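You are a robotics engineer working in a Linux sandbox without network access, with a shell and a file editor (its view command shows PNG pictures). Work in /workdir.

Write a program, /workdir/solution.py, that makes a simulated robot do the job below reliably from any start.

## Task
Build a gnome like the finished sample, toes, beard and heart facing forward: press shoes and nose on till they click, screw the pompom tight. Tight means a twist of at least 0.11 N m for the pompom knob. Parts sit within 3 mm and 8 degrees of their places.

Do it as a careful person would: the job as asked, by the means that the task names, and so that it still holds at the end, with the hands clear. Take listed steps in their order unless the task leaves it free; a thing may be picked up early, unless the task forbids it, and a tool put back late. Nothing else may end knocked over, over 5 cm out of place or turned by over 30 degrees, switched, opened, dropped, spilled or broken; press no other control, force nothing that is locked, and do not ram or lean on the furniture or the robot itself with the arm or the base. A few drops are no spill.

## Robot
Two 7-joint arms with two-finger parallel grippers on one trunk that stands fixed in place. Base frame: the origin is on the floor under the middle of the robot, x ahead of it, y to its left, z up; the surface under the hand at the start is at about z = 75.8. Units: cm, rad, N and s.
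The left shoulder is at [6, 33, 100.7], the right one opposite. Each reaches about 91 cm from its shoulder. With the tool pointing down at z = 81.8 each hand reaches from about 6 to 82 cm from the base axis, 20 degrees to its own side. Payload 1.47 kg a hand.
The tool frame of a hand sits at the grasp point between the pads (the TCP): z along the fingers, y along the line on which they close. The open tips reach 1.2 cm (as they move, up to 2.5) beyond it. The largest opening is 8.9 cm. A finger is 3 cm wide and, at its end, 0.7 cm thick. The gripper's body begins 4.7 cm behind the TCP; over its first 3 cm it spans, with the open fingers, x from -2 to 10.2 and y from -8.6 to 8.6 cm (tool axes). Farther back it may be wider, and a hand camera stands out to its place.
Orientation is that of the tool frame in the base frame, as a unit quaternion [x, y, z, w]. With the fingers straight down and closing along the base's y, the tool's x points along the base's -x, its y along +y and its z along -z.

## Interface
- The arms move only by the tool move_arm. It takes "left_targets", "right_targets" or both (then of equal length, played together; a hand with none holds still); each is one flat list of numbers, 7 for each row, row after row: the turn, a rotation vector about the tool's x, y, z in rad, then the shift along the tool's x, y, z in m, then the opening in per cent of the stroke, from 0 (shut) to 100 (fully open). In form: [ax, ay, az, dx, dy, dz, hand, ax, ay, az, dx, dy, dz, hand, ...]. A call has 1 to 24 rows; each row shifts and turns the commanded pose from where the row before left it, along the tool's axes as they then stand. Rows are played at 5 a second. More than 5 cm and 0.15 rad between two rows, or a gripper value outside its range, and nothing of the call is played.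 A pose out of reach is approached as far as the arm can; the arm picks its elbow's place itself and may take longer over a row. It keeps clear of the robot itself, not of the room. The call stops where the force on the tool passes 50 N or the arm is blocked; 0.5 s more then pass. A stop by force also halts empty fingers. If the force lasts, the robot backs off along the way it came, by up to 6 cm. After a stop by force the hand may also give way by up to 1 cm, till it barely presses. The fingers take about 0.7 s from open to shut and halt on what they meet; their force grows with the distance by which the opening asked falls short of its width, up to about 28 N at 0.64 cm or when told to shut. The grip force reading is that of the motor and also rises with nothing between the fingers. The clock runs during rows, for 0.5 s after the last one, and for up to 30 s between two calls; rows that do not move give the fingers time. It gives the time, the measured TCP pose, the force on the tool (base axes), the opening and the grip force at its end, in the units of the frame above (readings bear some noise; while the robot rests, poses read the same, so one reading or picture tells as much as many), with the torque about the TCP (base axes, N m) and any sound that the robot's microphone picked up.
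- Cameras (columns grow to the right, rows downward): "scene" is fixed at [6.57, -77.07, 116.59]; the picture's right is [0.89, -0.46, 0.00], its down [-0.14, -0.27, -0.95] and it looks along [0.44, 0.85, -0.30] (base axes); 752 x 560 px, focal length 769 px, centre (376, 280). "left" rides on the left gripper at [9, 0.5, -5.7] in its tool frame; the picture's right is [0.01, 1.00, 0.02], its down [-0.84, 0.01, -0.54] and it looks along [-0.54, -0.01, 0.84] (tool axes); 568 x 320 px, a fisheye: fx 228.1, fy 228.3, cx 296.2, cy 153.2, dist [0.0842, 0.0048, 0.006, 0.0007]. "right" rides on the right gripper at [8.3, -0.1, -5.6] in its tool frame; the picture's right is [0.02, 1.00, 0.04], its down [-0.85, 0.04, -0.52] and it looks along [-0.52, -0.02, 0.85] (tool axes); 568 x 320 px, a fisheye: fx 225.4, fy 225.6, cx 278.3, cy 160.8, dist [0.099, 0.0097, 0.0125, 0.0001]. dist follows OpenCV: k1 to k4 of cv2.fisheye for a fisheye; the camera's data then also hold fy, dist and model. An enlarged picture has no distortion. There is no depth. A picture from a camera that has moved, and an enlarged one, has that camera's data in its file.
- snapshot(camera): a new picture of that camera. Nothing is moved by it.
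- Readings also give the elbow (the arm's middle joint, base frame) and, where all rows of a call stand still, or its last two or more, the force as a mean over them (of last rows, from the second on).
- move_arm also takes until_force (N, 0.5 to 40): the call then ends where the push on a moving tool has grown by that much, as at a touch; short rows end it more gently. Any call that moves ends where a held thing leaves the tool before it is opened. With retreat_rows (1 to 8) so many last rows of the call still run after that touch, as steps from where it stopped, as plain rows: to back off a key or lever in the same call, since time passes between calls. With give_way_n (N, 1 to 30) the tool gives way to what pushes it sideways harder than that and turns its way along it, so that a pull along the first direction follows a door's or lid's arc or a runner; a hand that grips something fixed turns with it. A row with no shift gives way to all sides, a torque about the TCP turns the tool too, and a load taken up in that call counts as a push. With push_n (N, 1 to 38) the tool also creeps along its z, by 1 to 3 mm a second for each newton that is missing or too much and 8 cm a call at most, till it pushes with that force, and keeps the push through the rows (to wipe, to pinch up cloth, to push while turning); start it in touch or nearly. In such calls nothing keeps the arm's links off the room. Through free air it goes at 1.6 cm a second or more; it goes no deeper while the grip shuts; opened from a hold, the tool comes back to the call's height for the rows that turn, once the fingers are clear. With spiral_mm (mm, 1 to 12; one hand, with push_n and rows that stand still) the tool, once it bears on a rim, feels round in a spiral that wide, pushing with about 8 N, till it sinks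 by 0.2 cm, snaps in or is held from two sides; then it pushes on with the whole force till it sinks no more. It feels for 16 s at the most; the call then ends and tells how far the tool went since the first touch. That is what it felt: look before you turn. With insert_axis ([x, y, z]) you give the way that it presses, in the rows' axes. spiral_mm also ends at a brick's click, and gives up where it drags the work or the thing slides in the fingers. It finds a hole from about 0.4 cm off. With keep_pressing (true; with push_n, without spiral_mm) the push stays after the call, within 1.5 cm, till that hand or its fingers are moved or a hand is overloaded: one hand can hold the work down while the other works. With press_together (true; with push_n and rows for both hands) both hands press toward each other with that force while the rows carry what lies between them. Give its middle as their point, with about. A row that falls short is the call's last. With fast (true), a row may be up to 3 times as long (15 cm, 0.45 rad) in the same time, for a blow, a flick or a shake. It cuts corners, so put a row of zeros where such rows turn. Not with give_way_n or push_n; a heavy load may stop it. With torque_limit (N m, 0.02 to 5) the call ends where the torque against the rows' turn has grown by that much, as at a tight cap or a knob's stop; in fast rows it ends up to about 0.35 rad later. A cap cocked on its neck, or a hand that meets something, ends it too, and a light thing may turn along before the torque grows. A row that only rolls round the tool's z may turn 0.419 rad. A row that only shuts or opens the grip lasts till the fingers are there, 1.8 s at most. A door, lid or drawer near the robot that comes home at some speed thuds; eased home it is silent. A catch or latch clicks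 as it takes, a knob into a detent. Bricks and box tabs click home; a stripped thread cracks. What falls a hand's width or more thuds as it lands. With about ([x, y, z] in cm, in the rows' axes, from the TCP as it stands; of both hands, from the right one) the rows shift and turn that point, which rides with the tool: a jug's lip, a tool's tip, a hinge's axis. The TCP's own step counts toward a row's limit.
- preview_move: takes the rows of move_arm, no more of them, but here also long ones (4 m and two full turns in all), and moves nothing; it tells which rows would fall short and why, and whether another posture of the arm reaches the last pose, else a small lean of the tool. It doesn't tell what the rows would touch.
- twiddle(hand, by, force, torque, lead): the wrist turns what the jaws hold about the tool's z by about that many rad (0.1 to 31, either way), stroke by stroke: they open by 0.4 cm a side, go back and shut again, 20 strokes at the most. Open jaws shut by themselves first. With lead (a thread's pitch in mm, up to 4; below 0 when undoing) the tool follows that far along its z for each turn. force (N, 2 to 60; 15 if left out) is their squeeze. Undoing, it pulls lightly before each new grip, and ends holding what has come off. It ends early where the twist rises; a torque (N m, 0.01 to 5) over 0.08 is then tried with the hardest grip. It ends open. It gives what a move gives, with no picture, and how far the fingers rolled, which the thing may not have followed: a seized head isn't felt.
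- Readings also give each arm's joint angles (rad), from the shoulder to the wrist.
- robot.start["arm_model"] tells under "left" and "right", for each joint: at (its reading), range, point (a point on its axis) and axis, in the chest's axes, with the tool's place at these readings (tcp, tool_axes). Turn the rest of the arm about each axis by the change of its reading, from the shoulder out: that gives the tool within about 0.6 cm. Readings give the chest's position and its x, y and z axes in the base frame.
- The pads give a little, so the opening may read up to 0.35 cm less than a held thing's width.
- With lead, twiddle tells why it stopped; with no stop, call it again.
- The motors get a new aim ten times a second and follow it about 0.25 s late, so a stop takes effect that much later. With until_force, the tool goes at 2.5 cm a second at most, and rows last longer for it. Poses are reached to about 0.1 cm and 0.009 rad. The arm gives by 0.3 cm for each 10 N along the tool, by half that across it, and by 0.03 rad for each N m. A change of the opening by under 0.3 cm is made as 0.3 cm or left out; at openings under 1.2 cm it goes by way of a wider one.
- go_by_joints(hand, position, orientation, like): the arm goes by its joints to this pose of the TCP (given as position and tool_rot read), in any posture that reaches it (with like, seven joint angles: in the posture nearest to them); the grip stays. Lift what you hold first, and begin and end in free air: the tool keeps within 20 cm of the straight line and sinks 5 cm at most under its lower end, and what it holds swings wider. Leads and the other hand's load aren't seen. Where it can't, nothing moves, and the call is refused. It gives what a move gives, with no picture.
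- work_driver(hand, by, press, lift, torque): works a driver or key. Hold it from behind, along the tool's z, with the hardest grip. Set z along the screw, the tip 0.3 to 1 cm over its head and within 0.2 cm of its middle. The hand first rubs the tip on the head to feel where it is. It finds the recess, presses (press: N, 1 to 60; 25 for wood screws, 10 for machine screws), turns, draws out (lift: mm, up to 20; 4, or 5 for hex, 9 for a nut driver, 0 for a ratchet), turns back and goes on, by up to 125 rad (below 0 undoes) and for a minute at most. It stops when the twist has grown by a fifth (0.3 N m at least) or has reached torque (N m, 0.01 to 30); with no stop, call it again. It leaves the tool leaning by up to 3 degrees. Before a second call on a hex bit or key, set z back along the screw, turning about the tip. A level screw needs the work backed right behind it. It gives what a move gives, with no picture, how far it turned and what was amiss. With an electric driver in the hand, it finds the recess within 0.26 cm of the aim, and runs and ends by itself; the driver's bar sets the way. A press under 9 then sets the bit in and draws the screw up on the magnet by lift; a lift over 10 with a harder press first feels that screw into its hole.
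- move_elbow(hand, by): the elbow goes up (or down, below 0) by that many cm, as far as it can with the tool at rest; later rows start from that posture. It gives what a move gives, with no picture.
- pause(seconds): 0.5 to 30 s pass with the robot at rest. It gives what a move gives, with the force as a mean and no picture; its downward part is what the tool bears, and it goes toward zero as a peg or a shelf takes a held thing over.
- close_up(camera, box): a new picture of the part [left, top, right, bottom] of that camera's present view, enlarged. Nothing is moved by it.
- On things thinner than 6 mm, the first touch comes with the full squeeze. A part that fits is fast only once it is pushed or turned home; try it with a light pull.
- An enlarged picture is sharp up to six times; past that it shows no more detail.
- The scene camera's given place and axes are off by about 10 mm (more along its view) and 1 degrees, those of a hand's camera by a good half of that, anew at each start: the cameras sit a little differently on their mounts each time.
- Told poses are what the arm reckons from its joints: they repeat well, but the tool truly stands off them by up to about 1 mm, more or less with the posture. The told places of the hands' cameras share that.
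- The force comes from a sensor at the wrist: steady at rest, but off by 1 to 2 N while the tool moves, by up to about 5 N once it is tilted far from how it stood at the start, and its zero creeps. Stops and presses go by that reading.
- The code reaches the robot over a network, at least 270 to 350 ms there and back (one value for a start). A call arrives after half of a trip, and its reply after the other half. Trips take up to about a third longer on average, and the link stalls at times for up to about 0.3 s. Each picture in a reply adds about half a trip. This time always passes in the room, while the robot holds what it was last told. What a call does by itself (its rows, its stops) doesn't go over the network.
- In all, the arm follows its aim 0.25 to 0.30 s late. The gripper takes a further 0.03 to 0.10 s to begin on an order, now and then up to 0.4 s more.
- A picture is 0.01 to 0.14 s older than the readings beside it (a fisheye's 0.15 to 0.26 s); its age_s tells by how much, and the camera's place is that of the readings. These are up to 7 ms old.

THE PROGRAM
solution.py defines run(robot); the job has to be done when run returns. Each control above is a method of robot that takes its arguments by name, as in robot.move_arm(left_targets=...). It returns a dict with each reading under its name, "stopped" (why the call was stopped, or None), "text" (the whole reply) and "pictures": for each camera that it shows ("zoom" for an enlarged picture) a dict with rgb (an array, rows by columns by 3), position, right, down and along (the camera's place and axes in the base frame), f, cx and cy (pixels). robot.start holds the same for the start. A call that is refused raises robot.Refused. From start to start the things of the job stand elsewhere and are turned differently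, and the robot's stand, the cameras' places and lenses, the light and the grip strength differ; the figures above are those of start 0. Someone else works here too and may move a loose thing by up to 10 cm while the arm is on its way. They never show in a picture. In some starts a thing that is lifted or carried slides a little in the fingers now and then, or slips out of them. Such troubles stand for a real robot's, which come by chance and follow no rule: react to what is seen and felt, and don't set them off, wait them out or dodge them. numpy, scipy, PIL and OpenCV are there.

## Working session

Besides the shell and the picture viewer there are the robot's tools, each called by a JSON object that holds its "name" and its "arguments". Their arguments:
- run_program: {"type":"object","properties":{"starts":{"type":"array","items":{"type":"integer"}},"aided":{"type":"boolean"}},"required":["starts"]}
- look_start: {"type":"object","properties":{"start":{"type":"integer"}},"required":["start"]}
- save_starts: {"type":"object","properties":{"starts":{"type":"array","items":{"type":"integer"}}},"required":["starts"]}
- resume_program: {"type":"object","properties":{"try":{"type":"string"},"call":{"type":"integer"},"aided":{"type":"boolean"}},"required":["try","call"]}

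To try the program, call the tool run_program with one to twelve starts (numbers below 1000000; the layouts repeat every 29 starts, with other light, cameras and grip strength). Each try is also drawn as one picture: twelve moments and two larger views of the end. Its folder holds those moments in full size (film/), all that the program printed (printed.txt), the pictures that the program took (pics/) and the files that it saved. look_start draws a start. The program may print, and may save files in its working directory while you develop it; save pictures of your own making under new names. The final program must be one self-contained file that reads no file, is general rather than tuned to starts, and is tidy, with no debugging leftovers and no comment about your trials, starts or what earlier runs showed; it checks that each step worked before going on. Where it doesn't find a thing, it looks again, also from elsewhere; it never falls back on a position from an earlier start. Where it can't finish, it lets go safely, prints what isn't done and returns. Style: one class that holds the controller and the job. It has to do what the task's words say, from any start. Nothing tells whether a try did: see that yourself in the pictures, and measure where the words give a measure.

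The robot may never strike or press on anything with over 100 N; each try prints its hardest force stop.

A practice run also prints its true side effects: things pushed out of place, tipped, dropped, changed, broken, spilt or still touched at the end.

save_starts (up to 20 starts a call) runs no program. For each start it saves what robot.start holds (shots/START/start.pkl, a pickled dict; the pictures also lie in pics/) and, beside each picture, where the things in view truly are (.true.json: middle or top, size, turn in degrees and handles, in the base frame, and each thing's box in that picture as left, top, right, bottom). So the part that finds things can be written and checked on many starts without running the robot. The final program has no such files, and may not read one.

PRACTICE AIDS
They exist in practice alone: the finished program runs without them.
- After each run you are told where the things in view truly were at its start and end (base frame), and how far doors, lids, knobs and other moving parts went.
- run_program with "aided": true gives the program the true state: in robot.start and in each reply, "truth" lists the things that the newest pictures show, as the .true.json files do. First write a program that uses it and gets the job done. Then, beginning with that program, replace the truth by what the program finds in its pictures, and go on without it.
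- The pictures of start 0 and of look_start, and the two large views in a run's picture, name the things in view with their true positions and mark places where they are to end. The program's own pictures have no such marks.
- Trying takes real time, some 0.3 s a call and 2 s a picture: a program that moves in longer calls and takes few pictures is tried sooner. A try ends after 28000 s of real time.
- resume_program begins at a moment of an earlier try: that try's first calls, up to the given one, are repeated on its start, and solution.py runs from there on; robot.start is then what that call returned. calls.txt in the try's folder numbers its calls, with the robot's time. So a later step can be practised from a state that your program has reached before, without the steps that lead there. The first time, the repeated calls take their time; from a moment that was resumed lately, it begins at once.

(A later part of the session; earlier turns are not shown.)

```bash
cd /workdir/dev; sed -n 1,340p job.py
```

```text
LEVER = np.array([55, 55, 35, 45, 25, 28, 12])
TOUR = [(-20, 36, -45, 30, 0), (-22, 12, 35, 42, 0), (-11, 2, 100, 10, 10), (-13, 12, 165, 0, 0),
        (8, 10, 180, 5, -15), (8, 34, 200, 8, 15), (-14, 38, 190, 0, 0), (-8, 28, 265, 22, -10)]
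THINGS = ("base", "sample", "hat", "body", "beard", "heart", "pompom", "nose", "shoe1", "shoe2", "stand")
CLICKING = {"shoe1", "shoe2", "nose"}
FEELING = [yawed(137.5 * k) @ (0.095 * k ** 0.5, 0, 0) for k in range(14)]
SPARE = 1.8
BORNE = 0.6
TIGHT = 0.16
STRADDLE = 1.3
OFF_HEART = backed(4.5)
OFF_TABLE = backed(5, 3)
UPRIGHT = {"beard": (0.6, 0, 0.8), "heart": (-1, 0, 0)}
Reach = namedtuple("Reach", "cost hand grasp pose way joints before", defaults=[None] * 4)

def cheapest(reaches):
    return min(reaches, key=lambda reach: reach.cost, default=None)

def holds(grasps, hands=HANDS):
    return [Reach(grasp.cost, hand, grasp) for hand in hands for grasp in grasps]

def host(name):
    return "beard" if name == "nose" else "base"

class Trouble(Exception):
    """A step did not go as planned."""

class OutOfReach(Trouble):
    """An arm did not get to where it was sent."""

class Refusal(Trouble):
    """The robot refused a call."""

class GnomeBuilder:
    def __init__(self, robot):
        self.robot, self.state = robot, robot.start
        self.arm = {hand: read_arm(robot.start, hand) for hand in HANDS}
        self.aim = {hand: self.tool(hand) for hand in HANDS}
        self.exit = dict(self.aim)
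        self.opening = dict.fromkeys(HANDS, FULL)
        self.lens = {hand: robot.start["pictures"][hand] for hand in HANDS}
        self.mount = {hand: inverse(self.tool(hand)) @ told_pose(self.lens[hand]) for hand in HANDS}
        self.fix, self.edge = {}, {}
        self.table = self.floor = TABLE
        self.parent = dict.fromkeys(THINGS)
        self.local = dict.fromkeys(THINGS, NOWHERE)
        self.clutter, self.bench, self.watcher = np.zeros((0, 3)), None, None
        self.faults, self.surveyed, self.snags = Counter(), False, {hand: [] for hand in HANDS}
        self.swell, self.clicks, self.clicked, self.done = {}, 0, set(), set()

    # ---- what is where

    def tool(self, hand):
        return frame(self.state[hand + "_position"], Rotation.from_quat(self.state[hand + "_tool_rot"]).as_matrix())

    def joints(self, hand):
        return np.array(self.state[hand + "_joint angles"])

    def width(self, hand):
        return self.state[hand + "_grip_width"]

    def force(self, hand):
        return np.array(self.state[hand + "_contact_force"])

    def twist(self, hand):
        return -self.tool(hand)[:3, 2] @ self.state[hand + "_ft_torque"]

    def pads(self, hand):
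        """The tool's frame, moved to where the fingers hold things."""
        return self.tool(hand) @ frame((0, 0, fingertip(self.width(hand)) - 0.8))

    def pose(self, name):
        if name is None or name in HANDS:
            return self.tool(name) if name else np.eye(4)
        return self.pose(self.parent[name]) @ self.local[name]

    def attach(self, name, parent, pose=None):
        self.local[name] = inverse(self.pose(parent)) @ (self.pose(name) if pose is None else pose)
        self.parent[name] = parent

    def missing(self):
        return [name for name in THINGS if kind(name) in LOOKS and self.parent[name] is None and np.allclose(self.local[name], NOWHERE)]

    def family(self, name):
        """The thing and all that rides on it."""
        return [name] + [member for child in THINGS if self.parent[child] == name for member in self.family(child)]

    def load(self, hand):
        return self.family(hand)[1:]

    def others(self, *names):
        return [thing for thing in THINGS if not any(thing in self.family(name) for name in names)]

    def pieces(self, names, origin=None):
        back = inverse(self.pose(origin))
        return [moved(piece, back @ self.pose(name)) for name in names for piece in SHAPES[kind(name)]]

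    def solids(self, names):
        return self.pieces(names) + [moved(piece, self.pose(name)) for name in names for piece in BULK.get(name, [])]

    def surface(self, names, origin=None):
        back = inverse(self.pose(origin))
        return np.vstack([np.zeros((0, 3))] + [carry(back @ self.pose(name), SKINS[kind(name)]) for name in names])

    def obstacles(self, *without):
        return cKDTree(np.vstack([self.clutter, self.surface(self.others(*without))]))

    def seat(self, name):
        return self.pose(host(name)) @ SEATS[name]

    def seated(self, name):
        """The right pose for the part that is nearest to its present one."""
        off, period = inverse(self.seat(name)) @ self.pose(name), 360 / SYMMETRY[kind(name)]
        return self.seat(name) @ frame(rotation=yawed(yaw_of(off) if period < 90 else period * round(yaw_of(off) / period)))

    def height(self, name):
        """How far the part is short of its seat."""
        return (inverse(self.seat(name)) @ self.pose(name))[2, 3]

    def fallen(self, name):
        return self.parent[name] is None and kind(name) in ROLLING_GRASPS and self.pose(name)[2, 2] < 0.94

    def on_stand(self, name):
        return name == "beard" and self.parent[name] is None and self.pose(name)[2, 3] > self.table + 6

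    def holding(self, name, pose):
        """The tool pose that brings the held part to that pose."""
        return pose @ inverse(self.local[name])

    # ---- moving

    def call(self, control, **arguments):
        try:
            self.state = getattr(self.robot, control)(**arguments)
        except self.robot.Refused as refusal:
            raise Refusal(refusal)
        self.clicks += "snap" in str(self.state.get("heard"))
        return self.state["stopped"]

    def check_grips(self):
        for hand in HANDS:
            if self.load(hand) and (self.width(hand) < 0.25 or "(%s hand): the held thing left" % hand in str(self.state["stopped"])):
                name = self.load(hand)[0]
                self.attach(name, None, NOWHERE)
                raise Trouble("the %s slipped out" % kind(name))

    def play(self, hand, rows, goal, rest=1, **options):
        """Plays rows that lead to the goal; tells whether a limit among the options ended them."""
        rows, stopped = [[*row, 100 * self.opening[hand] / FULL] for row in rows + [[0] * 6] * rest], None
        while rows and not stopped:
            stopped = self.call("move_arm", **{hand + "_targets": np.ravel(rows[:24]).tolist()}, **options)
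            del rows[:24]
        short = np.linalg.norm((goal - self.tool(hand))[:3, 3]) > 0.8 + 0.15 * np.linalg.norm(self.force(hand))
        self.aim[hand] = self.tool(hand) if stopped or short or "push_n" in options else goal
        if stopped:
            self.aim[OTHER[hand]] = self.tool(OTHER[hand])
        self.check_grips()
        if short and not stopped:
            self.snags[hand].append(self.joints(hand))
        if (stopped or short) and not options:
            raise Trouble(stopped) if stopped else OutOfReach("the %s arm falls short" % hand)
        return bool(stopped or short)

    def move(self, hand, goal, step=2.5, **options):
        """A straight move of the tool."""
        begin = self.aim[hand]
        shift, twist = (goal - begin)[:3, 3] @ begin[:3, :3], turn_of(begin[:3, :3].T @ goal[:3, :3])
        count = int(np.ceil(max(np.linalg.norm(shift) / step, np.linalg.norm(twist) / 0.12, 1e-6)))
        return self.play(hand, [[*twist / count, *shift / count / 100 @ turn(twist * k / count)] for k in range(count)], goal, **options)

    def settle(self, hand, goal):
        """Moves to the goal and works off what the joints fall short by, at the held part if there is one."""
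        point = self.local[self.load(hand)[0]][:3, 3] if self.load(hand) else np.zeros(3)
        self.glide(hand, goal)
        for _ in range(3):
            miss = carry(goal, point) - carry(self.tool(hand), point)
            if np.linalg.norm(miss) < 0.06:
                break
            self.move(hand, shifted(self.aim[hand], 0.7 * miss))

    def glide(self, hand, goal):
        """A straight move that gives up when the hand keeps meeting something."""
        if all(self.move(hand, goal, step=1, rest=0, until_force=limit) for limit in (8, 8, 11, 15)):
            self.snags[hand].append(self.joints(hand))
            raise Trouble("something is in the %s hand's way" % hand)

    def feed(self, hand, goal, limit, step=0.2):
        """Steps toward the goal, giving way sideways, till the push reaches the limit or a click is heard; gives the push."""
        begin, zero, clicks = self.aim[hand], self.force(hand), self.clicks
        way, aside = (goal - begin)[:3, 3], np.zeros(3)
        for share in np.linspace(0, 1, 2 + int(np.linalg.norm(way) / step))[1:]:
            self.move(hand, shifted(begin, share * way + aside), rest=0)
            push = (zero - self.force(hand)) @ unit(way)
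            if push > limit or self.clicks > clicks:
                break
            aside = np.clip(aside + 0.015 * (self.force(hand) - zero + push * unit(way)), -0.4, 0.4)
        return push

    def ease(self, hand):
        """Stops pushing."""
        self.move(hand, frame(self.tool(hand)[:3, 3], self.aim[hand][:3, :3]))

    def grip(self, hand, opening):
        self.opening[hand] = min(opening, FULL)
        self.play(hand, [], self.aim[hand])
        return self.width(hand)

    def posed(self, hand, joints):
        """The tool's poses in these postures, with the hand (7) and the arm as rough balls."""
        tools, points, axes = forward(self.arm[hand], joints)
        return tools, np.concatenate([place_balls(tools, ROUGH_HAND), arm_balls(tools, points, axes, self.arm[hand].side)], 1)

    def body_gap(self, hand, balls):
        """The least gap from the posed arm to the other arm, and from its hand to its own upper arm."""
        neighbour = self.posed(OTHER[hand], self.joints(OTHER[hand]))[1][0]
        neighbour[19:22, 3] += 5.5
        return np.minimum(ball_gap(balls, neighbour), ball_gap(balls[:, :7], balls[:, 19:]))

    def clearance(self, hand, joints, tree):
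        """The least gap between the arm, with what it holds, and all else, in each posture."""
        tools, balls = self.posed(hand, joints)
        load = thinned(self.surface(self.load(hand), hand), 1.0)
        fine = np.vstack([*hand_balls(round(self.width(hand), 1)), np.c_[load, np.full(len(load), 0.3)]])
        return np.minimum(room(np.concatenate([place_balls(tools, fine), balls[:, 7:19]], 1), tree, self.floor), self.body_gap(hand, balls))

    def clear_to(self, hand, goal):
        """Whether the short straight way to the goal is free and within reach."""
        (joints,), (reached,) = solve_joints(self.arm[hand], goal[None], [self.joints(hand)], 12)
        gaps = self.clearance(hand, np.linspace(self.joints(hand), joints, 4), self.obstacles(hand))
        return reached and comfort(self.arm[hand], joints) > 0.03 and gaps.min() > min(gaps[0] - 0.2, 1.2)

    def route(self, hand, goal):
        """Joint-space way points to the goal posture that keep clear of everything."""
        arm, here, tree = self.arm[hand], self.joints(hand), self.obstacles(hand)
        ends = np.minimum(self.clearance(hand, np.array([here, goal]), tree) - 0.3, 2.5)

        def clear(way):
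            path = np.vstack([np.linspace(a, b, 2 + int(np.abs((b - a) * LEVER).sum() / 2.5)) for a, b in zip(way, way[1:])])
            gone = np.cumsum(np.r_[0, np.abs(np.diff(path, axis=0) * LEVER).sum(1)])
            need = np.minimum(np.minimum(ends[0] + 0.05 * gone, ends[1] + 0.05 * (gone[-1] - gone)), 2.5)
            return all((self.clearance(hand, path[::skip], tree) >= need[::skip]).all() for skip in (6, 1))

        ways, chance, back = [], np.random.default_rng(0), np.array([0, -1, 0, 0, 0, 0, 0])
        low = np.maximum(arm.low + 0.1, [-9, -1.05, -9, -9, -9, -9, -9])
        for scale in np.linspace(0.15, 1.1, 600):
            vias = [end + chance.uniform(0, 0.35) * (other - end) + scale * chance.normal(0.3 * back, 0.2) for end, other in ((here, goal), (goal, here))]
            ways.append([here, *np.clip(vias, low, arm.high - 0.1), goal])
        lengths = np.linalg.norm(np.diff(forward(arm, np.vstack(ways))[0][:, :3, 3].reshape(-1, 4, 3), axis=1), axis=2)
        lengths += 0.3 * np.linalg.norm(np.diff(ways, axis=1) * LEVER, axis=2)
        for way in [[here, goal]] + [ways[k] for k in lengths.sum(1).argsort()]:
            if clear(way):
                return way
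        raise Trouble("no clear way for the %s arm" % hand)

    def travel(self, hand, goal, posture=None):
        """Goes through free air to the goal, in a posture like the given one."""
        arm, self.watcher = self.arm[hand], None
        (posture,), (reached,) = posture_for(arm, goal[None]) if posture is None else solve_joints(arm, goal[None], [posture], 15)
        if not reached:
            raise Trouble("out of the %s arm's reach" % hand)
        way = self.route(hand, posture)
        hops = [q for a, b in zip(way, way[1:]) for q in np.linspace(a, b, 2 + int(np.abs((b - a) * LEVER).sum() / 90))[1:]]
        for pose, joints in zip([*forward(arm, np.array(hops))[0][:-1], goal], hops):
            try:
                self.hop(hand, pose, joints)
            finally:
                self.exit[hand] = self.aim[hand]

    def hop(self, hand, pose, joints):
        """One leg of a route; where the robot will not go by its joints, the hand feels its way along the same line."""
        try:
            stopped = self.call("go_by_joints", hand=hand, position=pose[:3, 3].tolist(), like=joints.tolist(),
                                orientation=Rotation.from_matrix(pose[:3, :3]).as_quat().tolist())
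        except Refusal:
            for via in [*forward(self.arm[hand], np.linspace(self.joints(hand), joints, 5)[1:-1])[0], pose]:
                self.glide(hand, via)
            return
        self.aim[hand] = self.tool(hand) if stopped else pose
        self.check_grips()
        if stopped:
            raise Trouble(stopped)

    def withdraw(self, hand):
        """Takes the hand back to free air the way it came."""
        try:
            if not np.allclose(self.aim[hand], self.exit[hand]):
                self.move(hand, self.exit[hand], step=1.2, rest=0)
        except OutOfReach:
            self.exit[hand] = self.aim[hand]

    def park(self, hand):
        side = self.arm[hand].side
        rest = frame([30, 44 * side, self.table + 36], pointing(-90 * side))
        self.withdraw(hand)
        if np.linalg.norm(self.tool(hand) - rest) > 2:
            self.travel(hand, rest)

    # ---- looking

    def blockers(self, hand):
        """What of the robot may hide something from the hand's camera."""
        other = OTHER[hand]
        links = map(ball_blocker, self.posed(other, self.joints(other))[1][0, 7:20])
        return [*hand_blockers(self.tool(hand), self.width(hand))[6:], *hand_blockers(self.tool(other), self.width(other)), *links]

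    def picture(self, hand, middle, half):
        """An enlarged picture of a square of the hand camera's view."""
        shot = self.robot.close_up(camera=hand, box=np.r_[middle - half, middle + half].tolist())["pictures"]["zoom"]
        pose = told_pose(shot) @ self.fix.get(hand, np.eye(4))
        return View(shot["rgb"], pose, shot["f"], np.array([shot["cx"], shot["cy"]]) - 0.5, self.blockers(hand))

    def look(self, hand, points, margin):
        """An enlarged picture that holds the points with that margin, as far as the lens sees."""
        lens, camera = self.lens[hand], self.tool(hand) @ self.mount[hand] @ self.fix[hand]
        local = carry(inverse(camera), points)
        angle = np.arctan2(np.hypot(local[:, 0], local[:, 1]), local[:, 2])
        bent = angle * np.polyval([*lens["dist"][::-1], 1], angle ** 2)
        pixels = unit(local[:, :2]) * bent[:, None] * lens["f"] + [lens["cx"], lens["cy"]]
        pad, size = lens["f"] * margin / np.linalg.norm(local, axis=1, keepdims=True), np.array(lens["rgb"].shape[1::-1])
        low, high = np.clip((pixels - pad).min(0), 0, size), np.clip((pixels + pad).max(0), 0, size)
        half = np.clip((high - low).max() / 2, 35, 150)
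        return self.picture(hand, np.clip((low + high) / 2, half, size - half), half)

    def look_twice(self, hand, name):
        """Pictures of the thing from either side of where the hand is, as far as there is room."""
        middle, points, views = self.aim[hand], self.surface(self.family(name)), []
        depth = carry(inverse(middle), points)[:, 2]
        points = points[depth > min(-2, np.median(depth))]
        for stand in [stand if self.clear_to(hand, stand) else middle for stand in (middle @ frame((0, -3, 0)), middle @ frame((0, 3, 0)))]:
            self.move(hand, stand)
            views.append(self.look(hand, points, 1.5))
        self.move(hand, middle, rest=0)
        return views

    def look_together(self, hand, points, margin):
        """The hand's picture of the points, and the other hand's if it is watching."""
        views = [self.look(hand, points, margin)]
        if self.watcher is not None:
            view = self.look(OTHER[hand], points, margin)
            views.append(view._replace(pose=shifted(view.pose, self.watcher)))
```

```bash
cd /workdir/dev; sed -n 341,680p job.py
```

```text
        return views

    def watch(self, hand, names, points, headings, elevation=40):
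        """Takes the empty hand to where it sees these points of the things, if it can along one of the headings."""
        covers, tools, costs = self.solids(self.others(*names)) + self.blockers(hand)[8:], [], []
        for heading, slant, distance in product(range(0, 360, 20), (65, 50, 35, 15), (22, 30, 40)):
            eye, rotation = points.mean(0) - distance * pointing(heading, slant)[:, 2], pointing(heading, slant - 42)
            aside = min(abs((heading - wanted + 180) % 360 - 180) for wanted in headings)
            tools.append(frame(eye - rotation @ self.mount[hand][:3, 3], rotation))
            unseen = hidden(eye, points, covers) | (unit(points - eye) @ pointing(heading, slant - 5)[:, 2] < 0.9)
            costs.append(8 * unseen.mean() + aside / 25 + abs(90 - slant - elevation) / 25 + distance / 25)
        awkward, joints = self.run_cost(hand, np.array(tools), np.array(tools), FULL, self.obstacles())
        balls = self.posed(hand, joints)[1]
        costs = costs + awkward + 4 * penalty(self.body_gap(hand, balls) - 6, 5) + 4 * penalty(room(balls[:, :19], self.obstacles(), self.floor) - 1, 4)
        if costs.min() == np.inf:
            raise Trouble("the %s hand gets no sight of the %s" % (hand, kind(names[0])))
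        self.grip(hand, FULL)
        self.travel(hand, tools[costs.argmin()], joints[costs.argmin()])
        self.move(hand, self.aim[hand], rest=0)

    def post_watcher(self, name):
        """Has the free hand watch the held part from the side, with its camera placed against the part."""
        holder = self.parent[name]
        hand, pads = OTHER[holder], self.pads(holder)
        across = yaw_of(pads @ frame(rotation=yawed(90)))
        self.watch(hand, [name], carry(self.pose(name), np.outer([-0.5, -0.3, 0, 0.5, SKINS[kind(name)][:, 2].max()], UP)), [across, across + 180], 30)
        fit = self.refine(name, [self.look(hand, self.surface(self.family(name)), 1.5)], [0.04] * 3 + [0.2] * 3 + [0.01], pads)
        if fit.support > 0.6:
            self.watcher = (pads - fit.pose @ inverse(self.pose(name)) @ pads)[:3, 3]

    def covered(self, views, name):
        """The views with all else as what may hide the thing."""
        others = self.solids(self.others(name, *self.missing())) + [moved(piece, self.pose("heart")) for piece in BULK["heart"]]
        return [view._replace(covers=view.covers + others) for view in views]

    def refine(self, name, views, spread, about, swell=0.0, guesses=()):
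        """Fits the thing to the views near where it is thought to be; if it is not there, farther off and near the guesses."""
        shape, views = self.pieces(self.family(name), name), self.covered(views, name)
        best, guesses = fit_pose(shape, self.pose(name), views, spread, about, swell), chain([self.pose(name)], guesses)
        while best.support < 0.78 and (guess := next(guesses, None)) is not None:
            fit = fit_pose(shape, guess, views, np.r_[2.5 * np.array(spread[:6]), spread[6]], about, swell)
            best = fit if fit.support > best.support + 0.07 else best
        return best

    def turned_round(self, name, views):
        """Yields the likeliest pose of a part that may have turned on its seat."""
        if self.parent[name] == "base" and SYMMETRY[kind(name)] < 3:
            poses = [self.seat(name) @ frame(rotation=yawed(yaw)) for yaw in range(0, 360, 6)]
            yield likeliest(self.covered(views, name), self.pieces(self.family(name), name), poses)[0]

    def measure(self, name, views):
        """Places the thing anew by the views; one that they hardly show stays as it is."""
        turning = 0.001 if SYMMETRY[kind(name)] > 2 and not self.fallen(name) else 0.03 if name == "base" else 0.08
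        leaning = 0.02 if self.parent[name] in HANDS or name == "heart" else 0.003
        if name == "base":
            self.attach(name, None, frame(self.pose(name)[:3, 3], yawed(yaw_of(self.pose(name)))))
        about = self.pose(name) if self.parent[name] else frame(self.surface([name]).mean(0))
        fit = self.refine(name, views, [leaning, leaning, turning, 0.3, 0.3, 0.15, 0.01], about, guesses=self.turned_round(name, views))
        if fit.length < 3:
            return
        if fit.support < 0.5:
            raise Trouble("the %s is not where it was" % kind(name))
        self.attach(name, self.parent[name], fit.pose)

    def glance(self, hand):
        """Makes sure, from where the hand is, that nobody has moved one of the tall things since the last survey."""
        for name in () if self.surveyed else ("base", "body", "hat"):
            if self.parent[name] is None:
                view = self.look(hand, self.surface(self.family(name)), 1.5)
                fit = self.refine(name, [view], [0.002] * 3 + [0.2] * 3 + [0.01], self.pose(name))
                if fit.length > 12 and fit.support < 0.3:
                    raise Trouble("the %s is not where it was" % name)

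    def check_hold(self, name, fresh=False, views=()):
        """Finds how the part sits in the fingers: a fresh grip centres and turns it, later it may slide between the pads."""
        hand, points = self.parent[name], self.surface(self.family(name))
        about, spread = self.pads(hand), [0.015, 0.04, 0.04, 0.12, 0.02, 0.12, 0.002]
        slides = [about[:3, [0, 2]] @ (4.5 * step[:2]) for step in FEELING[2:]]
        slides += [-drop * UP for drop in np.arange(2, 0.6 * (points[:, 2].max() - about[2, 3]) + 1.2, 0.7)]
        if fresh:
            about[:3, :3] = yawed(yaw_of(about @ frame(rotation=yawed(90))) - 90)
            spread, slides, self.swell[name] = [0.01, 0.01, 0.1, 0.03, 0.1, 0.03, 0.03], [], 0.0
        fit = self.refine(name, [*self.look_together(hand, points, 1.2), *views], spread, about, self.swell[name],
                          [shifted(self.pose(name), slide) for slide in slides])
        if fit.support < 0.45:
            raise Trouble("the %s is not in the hand as it should be" % kind(name))
        self.attach(name, hand, fit.pose)
        self.swell[name] = fit.swell

    def sight(self, name):
        """Places the held part and the mouth of its seat against each other by close pictures of both."""
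        mouth = self.seat(name) @ frame((0, 0, ENTRIES[kind(name)]))
        views = self.look_together(self.parent[name], mouth[None, :3, 3], 2.2)
        self.check_hold(name, views=views)
        fit = self.refine(host(name), views, [0.001, 0.001, 0.001, 0.08, 0.08, 0.03, 0.01], mouth)
        if fit.support > 0.6:
            self.attach(host(name), self.parent[host(name)], fit.pose)

    def overlook(self, hand, x, y, heading, slant, roll):
        """A wide picture from high up, looking `slant` degrees from straight down; from nearer by if x is out of reach."""
        arm, lens = self.arm[hand], self.lens[hand]
        rotation = pointing(arm.side * heading, slant - 32, arm.side * roll)
        tool = frame([x, arm.side * y, self.table + 40] - rotation @ self.mount[hand][:3, 3], rotation)
        tools = np.array([shifted(tool, (-back, 0, 0)) for back in (0, 4, -4, 8, -8, 12, 16, 20)])
        joints, reached = posture_for(arm, tools)
        easy = reached & (comfort(arm, joints) > 0.1) & (self.body_gap(hand, self.posed(hand, joints)[1]) > 3)
        self.travel(hand, tools[easy.argmax()])
        self.move(hand, self.aim[hand], rest=0)
        return self.picture(hand, np.array([lens["cx"], lens["cy"]]), 140)

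    def tour(self, hand, ahead):
        """Pictures of the hand's half of the table; its first tour also calibrates its camera."""
        self.grip(hand, FULL)
        if hand not in self.edge:
            self.edge[hand] = np.clip(mat_edge(self.overlook(hand, 40, 15, 20, 40, 0), self.table), 52, 80)
        views = [self.overlook(hand, self.edge[hand] + ahead + x, *rest) for x, *rest in TOUR]
        self.park(hand)
        if hand not in self.fix:
            self.fix[hand], mat = calibrate(views, self.table)
            self.table = np.median(mat[:, 2]) - MAT
            views = [view._replace(pose=view.pose @ self.fix[hand]) for view in views]
        return views

    def identify(self, name, views):
        """Seeks a missing thing in the views."""
        look, shape, views, found = LOOKS[kind(name)], self.pieces(self.family(name), name), self.covered(views, name), []
        for rest in RESTS.get(name, [np.eye(4)]):
            for score, point in blobs(views, look.patches, self.table + carry(rest, look.mark)[2])[:3]:
                if score > max([look.merit] + [merit for merit, _ in found]):
                    fit = recognise(views, name, shape, rest, point)
                    found.append((score * fit.support ** 3, fit.pose))
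        merit, pose = max(found, key=lambda entry: entry[0], default=(0, None))
        if merit > look.merit:
            self.attach(name, None, pose)

    def examine(self, name, point):
        """Looks from all round for the part near that point, where it may lie on any side; tells whether it is there."""
        hand, point, views = "left" if point[1] > 0 else "right", np.r_[point[:2], self.table], []
        self.attach(name, None, NOWHERE)
        for heading in (-45, -135, 135, 45):
            self.watch(hand, [name], carry(frame(point), lathe((1, 1.2), sides=4)), [self.arm[hand].side * heading], 35)
            views.append(self.look(hand, [point + UP], 2 + np.ptp(SKINS[kind(name)], axis=0).max() / 2))
        self.park(hand)
        fit = recognise_lying(self.covered(views, name), kind(name), self.pieces(self.family(name), name), point)
        if fit.support > 0.6:
            self.attach(name, None, fit.pose)
        return fit.support > 0.6

    def search(self, name, views):
        """Seeks a part that was moved or has fallen: looks closely at the spots that have its colour."""
        height = 3 if name in ("body", "hat", "beard") else 1.2
        for _, point in blobs(self.covered(views, name), LOOKS[kind(name)].patches[-1:], self.table + height)[:3]:
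            try:
                if self.examine(name, point):
                    return
            except Trouble as trouble:
                print(trouble)

    def survey(self):
        """Looks the table over, again and again from elsewhere till every thing is found."""
        views, first = [], self.bench is None
        for ahead in (0, 6, -8):
            for hand in HANDS:
                self.park(hand)
            self.floor = self.table + 25
            views += [view for hand in HANDS for view in self.tour(hand, ahead)]
            for name in self.others("stand", *self.missing(), *self.done):
                try:
                    self.measure(name, facing(views, self.pose(name)[:3, 3])[:5])
                except Trouble:
                    self.attach(name, None, NOWHERE)
            for name in self.missing():
                if first or name in ("base", "sample", "beard", "heart"):
                    self.identify(name, views)
            self.floor = self.table + 9
            for name in self.missing():
                if not first and kind(name) in LYING and "base" not in self.missing():
                    self.search(name, views)
            if not self.missing():
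                break
        self.floor = self.table
        if set(self.missing()) - {"sample"}:
            raise Trouble("cannot find: " + ", ".join(self.missing()))
        if self.on_stand("beard"):
            self.attach("stand", None, self.pose("beard"))
        if self.bench is None:
            self.bench = ConvexHull([self.pose(name)[:2, 3] for name in self.others("sample")]).equations
        self.clutter, self.surveyed = carve(views, self.solids(THINGS), self.table, self.spots(2)[:, :2]), True

    # ---- planning

    def run_cost(self, hand, lows, highs, opening, tree):
        """How awkward the straight run between each pair of tool poses is, and the posture to begin it in."""
        arm, cost = self.arm[hand], np.full(len(lows), np.inf)
        upper, reached = posture_for(arm, highs)
        lower, also = solve_joints(arm, lows, upper, 12)
        easy = np.minimum(comfort(arm, upper), comfort(arm, lower))
        keep = np.flatnonzero(reached & also & (easy > 0.05) & (np.abs(upper - lower).max(1) < 1.0))
        if len(keep):
            body, fingers = hand_balls(round(opening, 1))
            gaps = []
            for share in (0, 0.2, 0.6, 1):
                tools, balls = self.posed(hand, lower[keep] + share * (upper - lower)[keep])
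                tools[:, :3] = (lows + share * (highs - lows))[keep, :3]
                gaps.append([room(place_balls(tools, fingers), tree, self.table - 0.6), room(place_balls(tools, body), tree, self.table),
                             room(balls[:, 7:19], tree, self.table), self.body_gap(hand, balls)])
            finger, body, link, own = np.min(gaps, 0)
            passing = np.min([self.body_gap(hand, self.posed(hand, joints)[1]) for joints in np.linspace(self.joints(hand), upper[keep], 7)[3:]], 0)
            cost[keep] = (penalty(finger + 0.1, 1.2) + 3 * penalty(body - 0.3, 2.5) + 2 * penalty(link + 0.3, 3) + penalty(own, 4)
                          + 2 * penalty(easy[keep] - 0.05, 0.4) + 0.02 * np.abs(upper[keep, 6]) + 0.15 * np.maximum(10 - passing, 0))
        return cost, upper

    def extend(self, reaches, poses, way, tree, spare=SPARE):
        """Goes on from each reach, in the same grasp, to the best of the part's poses; `way` leads from there to free air."""
        found = []
        for hand, width in sorted({(reach.hand, reach.grasp.width) for reach in reaches}):
            group = [reach for reach in reaches if (reach.hand, reach.grasp.width) == (hand, width)]
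            lows = np.concatenate([poses @ reach.grasp.tool for reach in group])
            costs, postures = self.run_cost(hand, lows, way(lows), width + spare, tree)
            for reach, cost, joints in zip(group, costs.reshape(len(group), -1), postures.reshape(len(group), -1, 7)):
                k = cost.argmin()
                if cost[k] < np.inf:
                    found.append(Reach(reach.cost + cost[k], hand, reach.grasp, poses[k], way, joints[k], reach))
        return found

    def to_rest(self, name, reaches, pose):
        """Extends the reaches to the part lying in that pose."""
        rise = {"body": 6.5, "hat": 7.5, "beard": 7.0}.get(name, 5.5)
        return self.extend(reaches, alike(name, pose), backed(2, rise), self.obstacles(name))

    def to_seat(self, name, reaches):
        """Extends the reaches to the part's seat on the base."""
        way = raised(max(ENTRIES[kind(name)] + 2.2, 3.4 if name == "pompom" else 6.0))
        tree = self.obstacles(name)
        gives = self.extend(reaches, alike(name, self.seat(name)), way, tree, 0.2)
        return [give for give in gives if name != "heart" or self.extend([give], give.pose[None], OFF_HEART, tree, 0.8)]

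    def takes(self, name, grasps, hands=HANDS):
        """The ways to take up the part; one that is already on its seat is taken there."""
        return holds(grasps, hands) if self.parent[name] else self.to_rest(name, holds(grasps, hands), self.pose(name))

    def spots(self, spacing):
        """Places on the table among those where the parts lay."""
        grid = GRID[::round(spacing / CELL), ::round(spacing / CELL)].reshape(-1, 2)
        grid = grid[(grid @ self.bench[:, :2].T + self.bench[:, 2]).max(1) < 0]
        return np.c_[grid, np.full(len(grid), self.table)]

    def open_spots(self, name):
        """Yields a few spots with the most room round them."""
        spots = self.spots(2)
        space = np.minimum(self.obstacles(name).query(spots + UP)[0], 9) - 0.01 * np.linalg.norm(spots - self.pose(name)[:3, 3], axis=1)
        for _ in range(6):
            spot = spots[space.argmax()]
            space[np.linalg.norm(spots - spot, axis=1) < 9] = -9
            yield spot

    def rests(self, name):
        """Poses in which the part can be set down, each with a cost."""
        if name == "beard":
            return [(abs(yaw) / 60, self.pose("stand") @ frame(rotation=yawed(yaw))) for yaw in range(-90, 91, 15)]
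        if name == "base":
            return [(0, frame((*self.pose(name)[:2, 3], self.table), yawed(yaw_of(self.pose(name)))))]
        tree, rest, rests = self.obstacles(name), RESTS.get(name, [np.eye(4)])[0], []
        rest = shifted(rest, -carry(rest, MIDDLES[kind(name)]) * [1, 1, 0])
        for spot in self.open_spots(name):
            for yaw in range(0, 360, 360 if SYMMETRY[kind(name)] > 2 else 45):
                pose = frame(spot, yawed(yaw)) @ rest
                rests.append((3 * penalty(tree.query(carry(pose, SKINS[kind(name)]))[0].min() - 1, 3), pose))
        return [(cost, pose) for cost, pose in rests if cost < np.inf]

    def plan_rest(self, name, takes):
        """Where to set the part down, if possible so that it can go to its seat from there."""
        if name == "nose":
            holder = cheapest(self.takes("beard", NOSE_GRASPS))
            gives = holds(GRASPS[name], [OTHER[holder.hand]] if holder else HANDS)
        elif "nose" in set(self.family(name)) - self.clicked:
            gives = holds(SQUEEZING_GRASPS)
        else:
            gives = self.to_seat(name, holds(GRASPS[kind(name)])) if name in SEATS else []
        plans = []
        for cost, pose in self.rests(name):
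            put = cheapest(self.to_rest(name, takes, pose))
            if put:
                onward = cheapest(self.to_rest(name, gives, pose))
                cost += onward.cost - 0.02 * self.arm[onward.hand].side * pose[1, 3] if onward else 20
                plans.append(put._replace(cost=cost + put.cost))
        return cheapest(plans) or self.plan_righting(name, takes)

    def plan_righting(self, name, takes):
        """How to set the part down as nearly upright as one of the grasps allows, if need be from just above the table."""
        tree, plans = self.obstacles(name), []
        places = np.array([frame(spot, yawed(yaw)) for spot in self.open_spots(name) for yaw in range(0, 360, 45)])
        places = places[tree.query(places[:, :3, 3] + UP)[0] > np.ptp(SKINS[kind(name)][:, 0]) / 2 + 1.5]
        tools = np.array([frame(rotation=pointing(0, tilt)) for tilt in range(-72, 50, 4)])
        for take in takes if len(places) else ():
            poses = tools @ inverse(take.grasp.tool)
            body, fingers = ((place_balls(tools, balls) @ [0, 0, 1, -1]).min(1) for balls in hand_balls(take.grasp.width))
            bottom = (poses[:, 2, :3] @ SKINS[kind(name)].T).min(1) + poses[:, 2, 3]
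            drop = np.maximum(bottom - np.minimum(fingers - 0.1, body - 1.2), 0)
            lean = np.arccos(np.clip(poses[:, 2, :3] @ UPRIGHT.get(name, UP), -1, 1))
            costs = 3 * lean + 2 * (lean > 0.4) + drop ** 2
            k = costs.argmin()
            pose = shifted(poses[k], (drop[k] - bottom[k]) * UP - carry(poses[k], MIDDLES[kind(name)]) * [1, 1, 0])
            plans += self.extend([take._replace(cost=take.cost + costs[k])], places @ pose, OFF_TABLE, tree)
        if not plans:
            raise Trouble("no hand can move the %s" % kind(name))
        return cheapest(plans)

    def seat_cost(self, name):
        """How awkward the part's seat is to get at; the hat covers the rod, so the pompom's seat counts with it."""
        give = cheapest(self.to_seat(name, holds(GRASPS[kind(name)])))
        return (give.cost if give else np.inf) + (self.seat_cost("pompom") if name == "hat" else 0)

    def plan_base(self, name):
        """A place close by for the base from which the part's seat is within reach."""
        home, tree, places = self.pose("base"), self.obstacles("base"), []
        for distance, heading, yaw in product((2.5, 4.2, 7), range(90, 271, 45), (0,) if SYMMETRY[kind(name)] > 2 else (0, 20, -20)):
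            pose = shifted(home, yawed(heading) @ (distance, 0, 0)) @ frame(rotation=yawed(yaw))
            self.attach("base", None, pose)
            cost = penalty(tree.query(self.surface(["base"]))[0].min() - 0.5, 2) + (distance / 4) ** 3 / 2 + abs(yaw) / 40
            places.append((cost + self.seat_cost(name) if cost < np.inf else cost, pose))
        self.attach("base", None, home)
        cost, pose = min(places, key=lambda place: place[0])
        put = cheapest(self.to_rest("base", self.takes("base", ROD_GRASPS), pose))
        if cost == np.inf or not put:
            raise Trouble("no hand reaches the seat of the %s" % kind(name))
        return put

    def plan_meeting(self):
        """How one hand holds up the beard and the other brings the nose to it; None for both if they cannot."""
        tree, best = self.obstacles("beard", "nose"), (np.inf, None, None)
        for holder, presser in OTHER.items():
            pairs = []
            for take, fetch, spin in product(self.takes("beard", NOSE_GRASPS, [holder]), self.takes("nose", GRASPS["nose"], [presser]), (0, 180)):
                nose = SEATS["nose"] @ frame(rotation=yawed(spin))
                first = place_balls(take.grasp.tool[None], np.vstack(hand_balls(take.grasp.width)))
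                second = place_balls((nose @ fetch.grasp.tool)[None], np.vstack(hand_balls(fetch.grasp.width)))
                pairs.append((take.cost + fetch.cost + 2 * penalty(ball_gap(first, second)[0] - 0.4, 2) + spin / 900, take, fetch, nose))
            if not pairs:
                continue
```

```bash
cd /workdir/dev; sed -n 681,1000p job.py
```

```text
            cost, take, fetch, nose = min(pairs, key=lambda pair: pair[0])
            places = np.array([frame(spot + height * UP, yawed(yaw - 90 * self.arm[holder].side) @ turn([0, -rad(pitch), 0]))
                               for spot, height, yaw, pitch in product(self.spots(6), (9, 15, 22, 29), range(-50, 51, 25), (20, 45))])
            places = places[tree.query(places[:, :3, 3])[0] > 8]
            holding, first = self.run_cost(holder, places @ take.grasp.tool, shifted(places @ take.grasp.tool, 2 * UP), take.grasp.width, tree)
            pressing, second = self.run_cost(presser, places @ nose @ fetch.grasp.tool, places @ frame((6, 0, 0)) @ nose @ fetch.grasp.tool, fetch.grasp.width, tree)
            costs = cost + holding + pressing + 0.04 * (places[:, 2, 3] - self.table) - 0.5 * places[:, 2, 0]
            balls = self.posed(holder, first)[1]
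            costs += penalty(ball_gap(balls[:, 7:], self.posed(presser, second)[1][:, 7:]) - 3, 6)
            if fetch.joints is not None:
                swept = np.vstack(self.posed(presser, np.linspace(self.joints(presser), fetch.joints, 7)[3:])[1])
                costs += 2 * penalty(ball_gap(balls, swept) - 5, 6)
            k = costs.argmin()
            if costs[k] < best[0]:
                best = (costs[k], Reach(0, holder, take.grasp, places[k], raised(0), first[k], take),
                        Reach(0, presser, fetch.grasp, places[k] @ nose, raised(6, places[k, :3, 0]), second[k], fetch))
        return best[1:]

    # ---- handling

    def grasp(self, name, take):
        """Looks at the part from close by and takes hold of it."""
        hand, grasp = take.hand, take.grasp
        spare = 0.8 if self.parent[name] else SPARE
        self.attach(name, self.parent[name], min(alike(name, self.pose(name)), key=lambda pose: np.abs(pose - take.pose).sum()))
        self.grip(hand, grasp.width + spare)
        self.travel(hand, self.leaving(name, take.way)(take.pose @ grasp.tool), take.joints)
        self.measure(name, self.look_twice(hand, name))
        goal = self.pose(name) @ grasp.tool
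        self.exit[hand] = self.leaving(name, take.way)(goal)
        self.withdraw(hand)
        self.glide(hand, shifted(goal, 0.6 * unit((self.aim[hand] - goal)[:3, 3])))
        if room(place_balls(goal[None], hand_balls(grasp.width)[1]), cKDTree(np.zeros((1, 3))), self.table)[0] < 0.1:
            self.settle(hand, shifted(goal, 0.25 * UP))
            self.feed(hand, shifted(goal, -0.15 * UP), 1.2, 0.1)
        else:
            self.settle(hand, goal)
        if abs(self.grip(hand, 0) - grasp.width) > min(0.5, grasp.width / 2):
            self.grip(hand, grasp.width + spare)
            raise Trouble("missed the %s" % kind(name))
        self.attach(name, hand)
        self.exit[hand] = take.way(self.aim[hand]) if spare < SPARE else shifted(self.aim[hand], 7 * UP)
        self.check_hold(name, fresh=True)

    def leaving(self, name, way):
        """The empty hand's way from the part to free air: the upright heart is in the way of fingers that rise."""
        return OFF_HEART if name == "heart" and self.parent[name] == "base" else way

    def release(self, name, parent, way):
        hand = self.parent[name]
        self.ease(hand)
        self.attach(name, parent)
        self.grip(hand, self.width(hand) + 0.8)
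        self.exit[hand] = self.leaving(name, way)(self.aim[hand])
        self.withdraw(hand)

    def bring(self, name, give):
        """Takes up the part, unless it is held, and carries it to where it is lowered from."""
        if self.parent[name] != give.hand:
            self.grasp(name, give.before)
            self.glide(give.hand, self.exit[give.hand])
            self.glance(OTHER[give.hand])
        self.travel(give.hand, give.way(self.holding(name, give.pose)), give.joints)

    def set_down(self, name, put):
        """Brings the part to a resting place, by feel from higher up if it is unclear how it is held."""
        self.bring(name, put)
        hand, above = put.hand, 1.8
        try:
            self.check_hold(name)
        except Trouble:
            above = 5.0
        goal = self.holding(name, put.pose)
        self.exit[hand] = shifted(goal, 5.5 * UP)
        self.withdraw(hand)
        for aside in FEELING if put.pose[2, 3] > self.table + 6 and name == "beard" else FEELING[:1]:
            self.settle(hand, shifted(goal, 2 * aside + above * UP))
            self.feed(hand, shifted(goal, 2 * aside - 0.6 * UP), 2.5, 0.25)
            if self.tool(hand)[2, 3] < goal[2, 3] + 0.7:
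                return self.release(name, None, put.way)
        self.release(name, None, put.way)
        raise Trouble("the %s does not lie as it should" % kind(name))

    def insert(self, name, give):
        """Starts the held part on its peg or rod, or in its hole, feeling round if it does not go."""
        hand, entry = give.hand, ENTRIES[kind(name)]
        self.check_hold(name)
        self.measure(host(name), self.look_twice(hand, host(name)))
        if name == "pompom":
            self.spin(hand, self.turn_left(hand) - 5.2)
        self.exit[hand] = give.way(self.holding(name, self.seated(name)))
        self.withdraw(hand)
        self.glide(hand, self.holding(name, self.seated(name) @ frame((entry + 0.8) * UP)))
        for attempt, aside in enumerate(FEELING[:1] + FEELING):
            if attempt == (name != "heart") and not self.load(OTHER[hand]):
                self.post_watcher(name)
            self.sight(name)
            if np.linalg.norm(turn_of((self.local[name] @ give.grasp.tool)[:3, :3])[:2]) > 0.25:
                raise Trouble("the %s has tipped in the fingers" % kind(name))
            seat = self.seated(name)
            self.settle(hand, self.holding(name, seat @ frame(aside + (entry + 0.3) * UP)))
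            self.feed(hand, shifted(self.aim[hand], -0.95 * seat[:3, 2]), 2.5)
            if self.height(name) < entry - 0.3:
                return
            self.move(hand, shifted(self.aim[hand], 0.8 * seat[:3, 2]))
        raise Trouble("the %s does not go on" % kind(name))

    def lower(self, name, give):
        """Slides the part down to its seat and lets it go; the hat just above it, so as not to turn the beard."""
        hand = give.hand
        if self.height(name) > 2:
            self.glide(hand, shifted(self.aim[hand], (0.7 - self.height(name)) * UP))
        self.square(name)
        self.feed(hand, shifted(self.aim[hand], ((0.25 if name == "hat" else -0.8) - self.height(name)) * UP), 8 if name == "heart" else 2)
        if self.height(name) > 0.7:
            raise Trouble("the %s does not go down" % kind(name))
        self.release(name, "base", give.way)

    def square(self, name):
        """Turns the held part about its seat's axis till it faces forward."""
        if SYMMETRY[kind(name)] < 3:
            self.check_hold(name)
            pose, hand = self.pose(name), self.parent[name]
            self.move(hand, pose @ frame(rotation=yawed(yaw_of(inverse(pose) @ self.seated(name)))) @ inverse(pose) @ self.aim[hand])

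    def press(self, name, give):
        """Presses the part onto its peg till it clicks: in the grip, and then harder with the shut fingertips."""
        hand, axis, clicks = give.hand, self.seat(name)[:3, 2], self.clicks
        borne = BORNE * self.state[OTHER[hand] + "_grasp_force"] if name == "nose" else 38
        if name in self.clicked and host(name) == "base":
            self.steady(OTHER[hand])
        self.square(name)
        self.feed(hand, shifted(self.aim[hand], -(self.height(name) + 1.1) * axis), min(borne - 3, 15))
        self.release(name, host(name), give.way)
        if self.clicks == clicks and name not in self.clicked:
            self.attach(name, host(name), self.seated(name))
            self.measure(name, self.look_twice(hand, name))
            if abs(yaw_of(inverse(self.seated(name)) @ self.pose(name))) > 4:
                raise Trouble("the %s has turned on its peg" % kind(name))
            self.grip(hand, STRADDLE)
            lean = -axis @ self.aim[hand][:3, 0]
            edge = (1.4 * np.sign(lean) * (abs(lean) > 0.08), 0, fingertip(STRADDLE))
            self.settle(hand, frame(carry(self.seat(name), 2.6 * UP), self.aim[hand][:3, :3]) @ inverse(frame(edge)))
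            self.feed(hand, shifted(self.aim[hand], -(1.2 + borne / 9) * axis), borne)
            self.withdraw(hand)
        if self.clicks > clicks:
            self.clicked.add(name)

    def squeeze(self):
        """Presses the nose home between the jaws, with the beard back on its stand."""
        take, clicks = cheapest(self.takes("beard", SQUEEZING_GRASPS)), self.clicks
        if not take:
            raise Trouble("no hand gets round the beard and the nose")
        self.grasp("beard", take)
        if self.clicks > clicks:
            self.clicked.add("nose")
        self.release("beard", None, take.way)
        self.clear_hands()

    def steady(self, hand, swing=0.1):
        """Presses the base onto the table with the shut fingers, if the hand can get there; tells whether it does."""
        sweep = carry(self.tool(OTHER[hand]), lathe((swing, -11), (swing, -2)))
        tree = cKDTree(np.vstack([self.obstacles().data, sweep]))
        hold = cheapest(self.extend(holds(STEADYING_GRASPS, [hand]), alike("body", self.pose("base")), backed(6), tree, 0))
        if hold:
            self.grip(hand, 0)
            self.travel(hand, hold.way(hold.pose @ hold.grasp.tool), hold.joints)
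            self.glide(hand, hold.pose @ hold.grasp.tool)
        return bool(hold) and self.bear_down(hand)

    def bear_down(self, hand):
        return self.feed(hand, shifted(self.aim[hand], -2.6 * UP), 17, 0.3) > 10

    def turn_left(self, hand):
        """How far the wrist can still turn clockwise."""
        return 2.8 + self.arm[hand].side * self.joints(hand)[6]

    def spin(self, hand, angle, **options):
        count = 1 + int(abs(angle) / 0.4)
        return self.play(hand, [[0, 0, angle / count, 0, 0, 0]] * count, self.aim[hand] @ frame(rotation=turn([0, 0, angle])), **options)

    def regrip(self, hand):
        """Lets go of the pompom, turns the wrist back and takes it again, centred on the rod and clear of the hat."""
        self.grip(hand, self.width(hand) + 1.4)
        self.spin(hand, self.turn_left(hand) - 5.5)
        self.settle(hand, frame((self.seat("pompom") @ GRASPS["pompom"][0].tool)[:3, 3], self.aim[hand][:3, :3]))
        if self.grip(hand, 0) < 2.5:
            self.grip(hand, 4)
            raise Trouble("the pompom is not on the rod")

    def screw(self, give, steadied):
        """Screws the pompom down stroke by stroke, and tightens it till the wrist feels enough twist at rest."""
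        hand, zero, push, firm = give.hand, self.twist(give.hand), 3 if steadied else 8, 0
        self.attach("pompom", "base")
        try:
            for _ in range(14):
                if self.turn_left(hand) < 2:
                    self.regrip(hand)
                if self.spin(hand, self.turn_left(hand) - 0.9, rest=0, push_n=push, torque_limit=0.08):
                    if steadied:
                        self.bear_down(OTHER[hand])
                    for _ in range(10):
                        self.spin(hand, 0.07, rest=0, **{} if steadied else {"push_n": push})
                        firm += self.twist(hand) - zero >= TIGHT
                        if firm == 2:
                            return
            raise Trouble("the pompom does not get tight")
        finally:
            self.grip(hand, self.width(hand) + 1.4)
            self.exit[hand] = give.way(self.aim[hand])
            self.withdraw(hand)

    def inspect(self, name):
        """Checks by pictures from two sides that the part sits right, and that those before it still do."""
        holder, views = host(name), []
        self.attach(name, holder, self.seated(name))
        parts = [part for part in self.family(holder)[1:] if self.faults[part] < 3]
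        telling = [part for part in parts if part not in ("body", "beard", "hat")] or [name]
        points = np.array([self.surface([part]).mean(0) for part in telling])
        hand = "left" if points[:, 1].mean() > 0 else "right"
        for aside in (-40, 40):
            self.watch(hand, telling, points, [yaw_of(self.pose(holder)) + 180 + aside], 50)
            views.append(self.look(hand, self.surface(self.family(holder)), 1.0))
        self.park(hand)
        self.measure(holder, views)
        for part in parts:
            self.done.discard(part)
            self.faults[part] += 1
            self.measure(part, views)
            off = inverse(self.seated(part)) @ self.pose(part)
            if np.linalg.norm(off[:3, 3]) < 0.3 and abs(yaw_of(off)) < 5:
                self.attach(part, host(part), self.seated(part) @ frame(rotation=off[:3, :3]))
                self.done.add(part)
                self.faults[part] -= 1

    def make_way(self, name):
        """Moves what keeps the part from its seat: what was stacked on it, the base, or the part itself."""
        if self.parent[name]:
            if self.parent["hat"] is None or self.parent["pompom"]:
                raise Trouble("no hand gets at the %s" % kind(name))
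            self.done.discard("hat")
            self.set_down("hat", self.plan_rest("hat", self.to_seat("hat", holds(GRASPS["hat"]))))
        elif name != "nose" and self.seat_cost(name) == np.inf:
            self.set_down("base", self.plan_base(name))
        else:
            self.set_down(name, self.plan_rest(name, self.takes(name, GRASPS[kind(name)] + SHIFTING_GRASPS.get(kind(name), []))))
        self.clear_hands()

    def stand_up(self, name):
        """Turns a fallen part toward its feet, or takes the beard back to its stand, and looks how it has come to lie."""
        tree, grasps = cKDTree(self.surface(self.family(name), name)), ROLLING_GRASPS[kind(name)]
        gaps = room(place_balls(np.array([grasp.tool for grasp in grasps]), np.vstack(hand_balls(grasps[0].width))), tree)
        takes = self.takes(name, [grasp for grasp, gap in zip(grasps, gaps) if gap > -0.12])
        self.set_down(name, (self.plan_rest if name == "beard" else self.plan_righting)(name, takes))
        self.clear_hands()
        if not self.on_stand(name) and not self.examine(name, carry(self.pose(name), MIDDLES[kind(name)])):
            raise Trouble("the %s has rolled off" % kind(name))

    def install(self, name):
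        """Fits one part, or makes way for it if no hand can bring it to its seat."""
        for part in (host(name), name):
            if self.fallen(part):
                return self.stand_up(part)
        hold, give = self.plan_meeting() if name == "nose" else (None, cheapest(self.to_seat(name, self.takes(name, GRASPS[kind(name)]))))
        if not give or name == "hat" and self.seat_cost(name) == np.inf:
            return self.make_way(name)
        if hold:
            self.bring("beard", hold)
            self.check_hold("beard")
        if self.parent[name]:
            self.grasp(name, give)
        else:
            self.bring(name, give)
            self.insert(name, give)
        if name == "pompom":
            self.screw(give, self.steady(OTHER[give.hand], swing=12))
        else:
            (self.press if name in CLICKING else self.lower)(name, give)
        self.clear_hands()
        if name == "nose" and name not in self.clicked:
            self.squeeze()
        if name in CLICKING - self.clicked:
            raise Trouble("the %s did not click" % kind(name))
        self.done.add(name)
        self.inspect(name)

    def clear_hands(self):
        """Sets down what the hands hold and parks them."""
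        for hand in sorted(HANDS, key=lambda hand: ("beard" in self.load(hand), bool(self.load(hand)))):
            self.withdraw(hand)
            for name in self.load(hand)[:1]:
                self.set_down(name, self.plan_rest(name, holds([Grasp(inverse(self.local[name]), round(self.width(hand), 1), 0)], [hand])))
            self.park(hand)

    def build(self):
        tries, unsure = Counter(), True
        while (name := next((name for name in SEATS if name not in self.done), None)) and tries[name] < 8:
            tries[name] += 1
            try:
                self.surveyed = False
                if unsure:
                    self.clear_hands()
                    if self.parent[name] is None and name in ("nose", "pompom"):
                        self.attach(name, None, NOWHERE)
                    self.survey()
                unsure = True
                self.install(name)
                unsure = False
            except Trouble as trouble:
                print("%s: %s" % (name, trouble))
        print("not done: " + ", ".join(name for name in SEATS if name not in self.done) if name else "the gnome is built")
```

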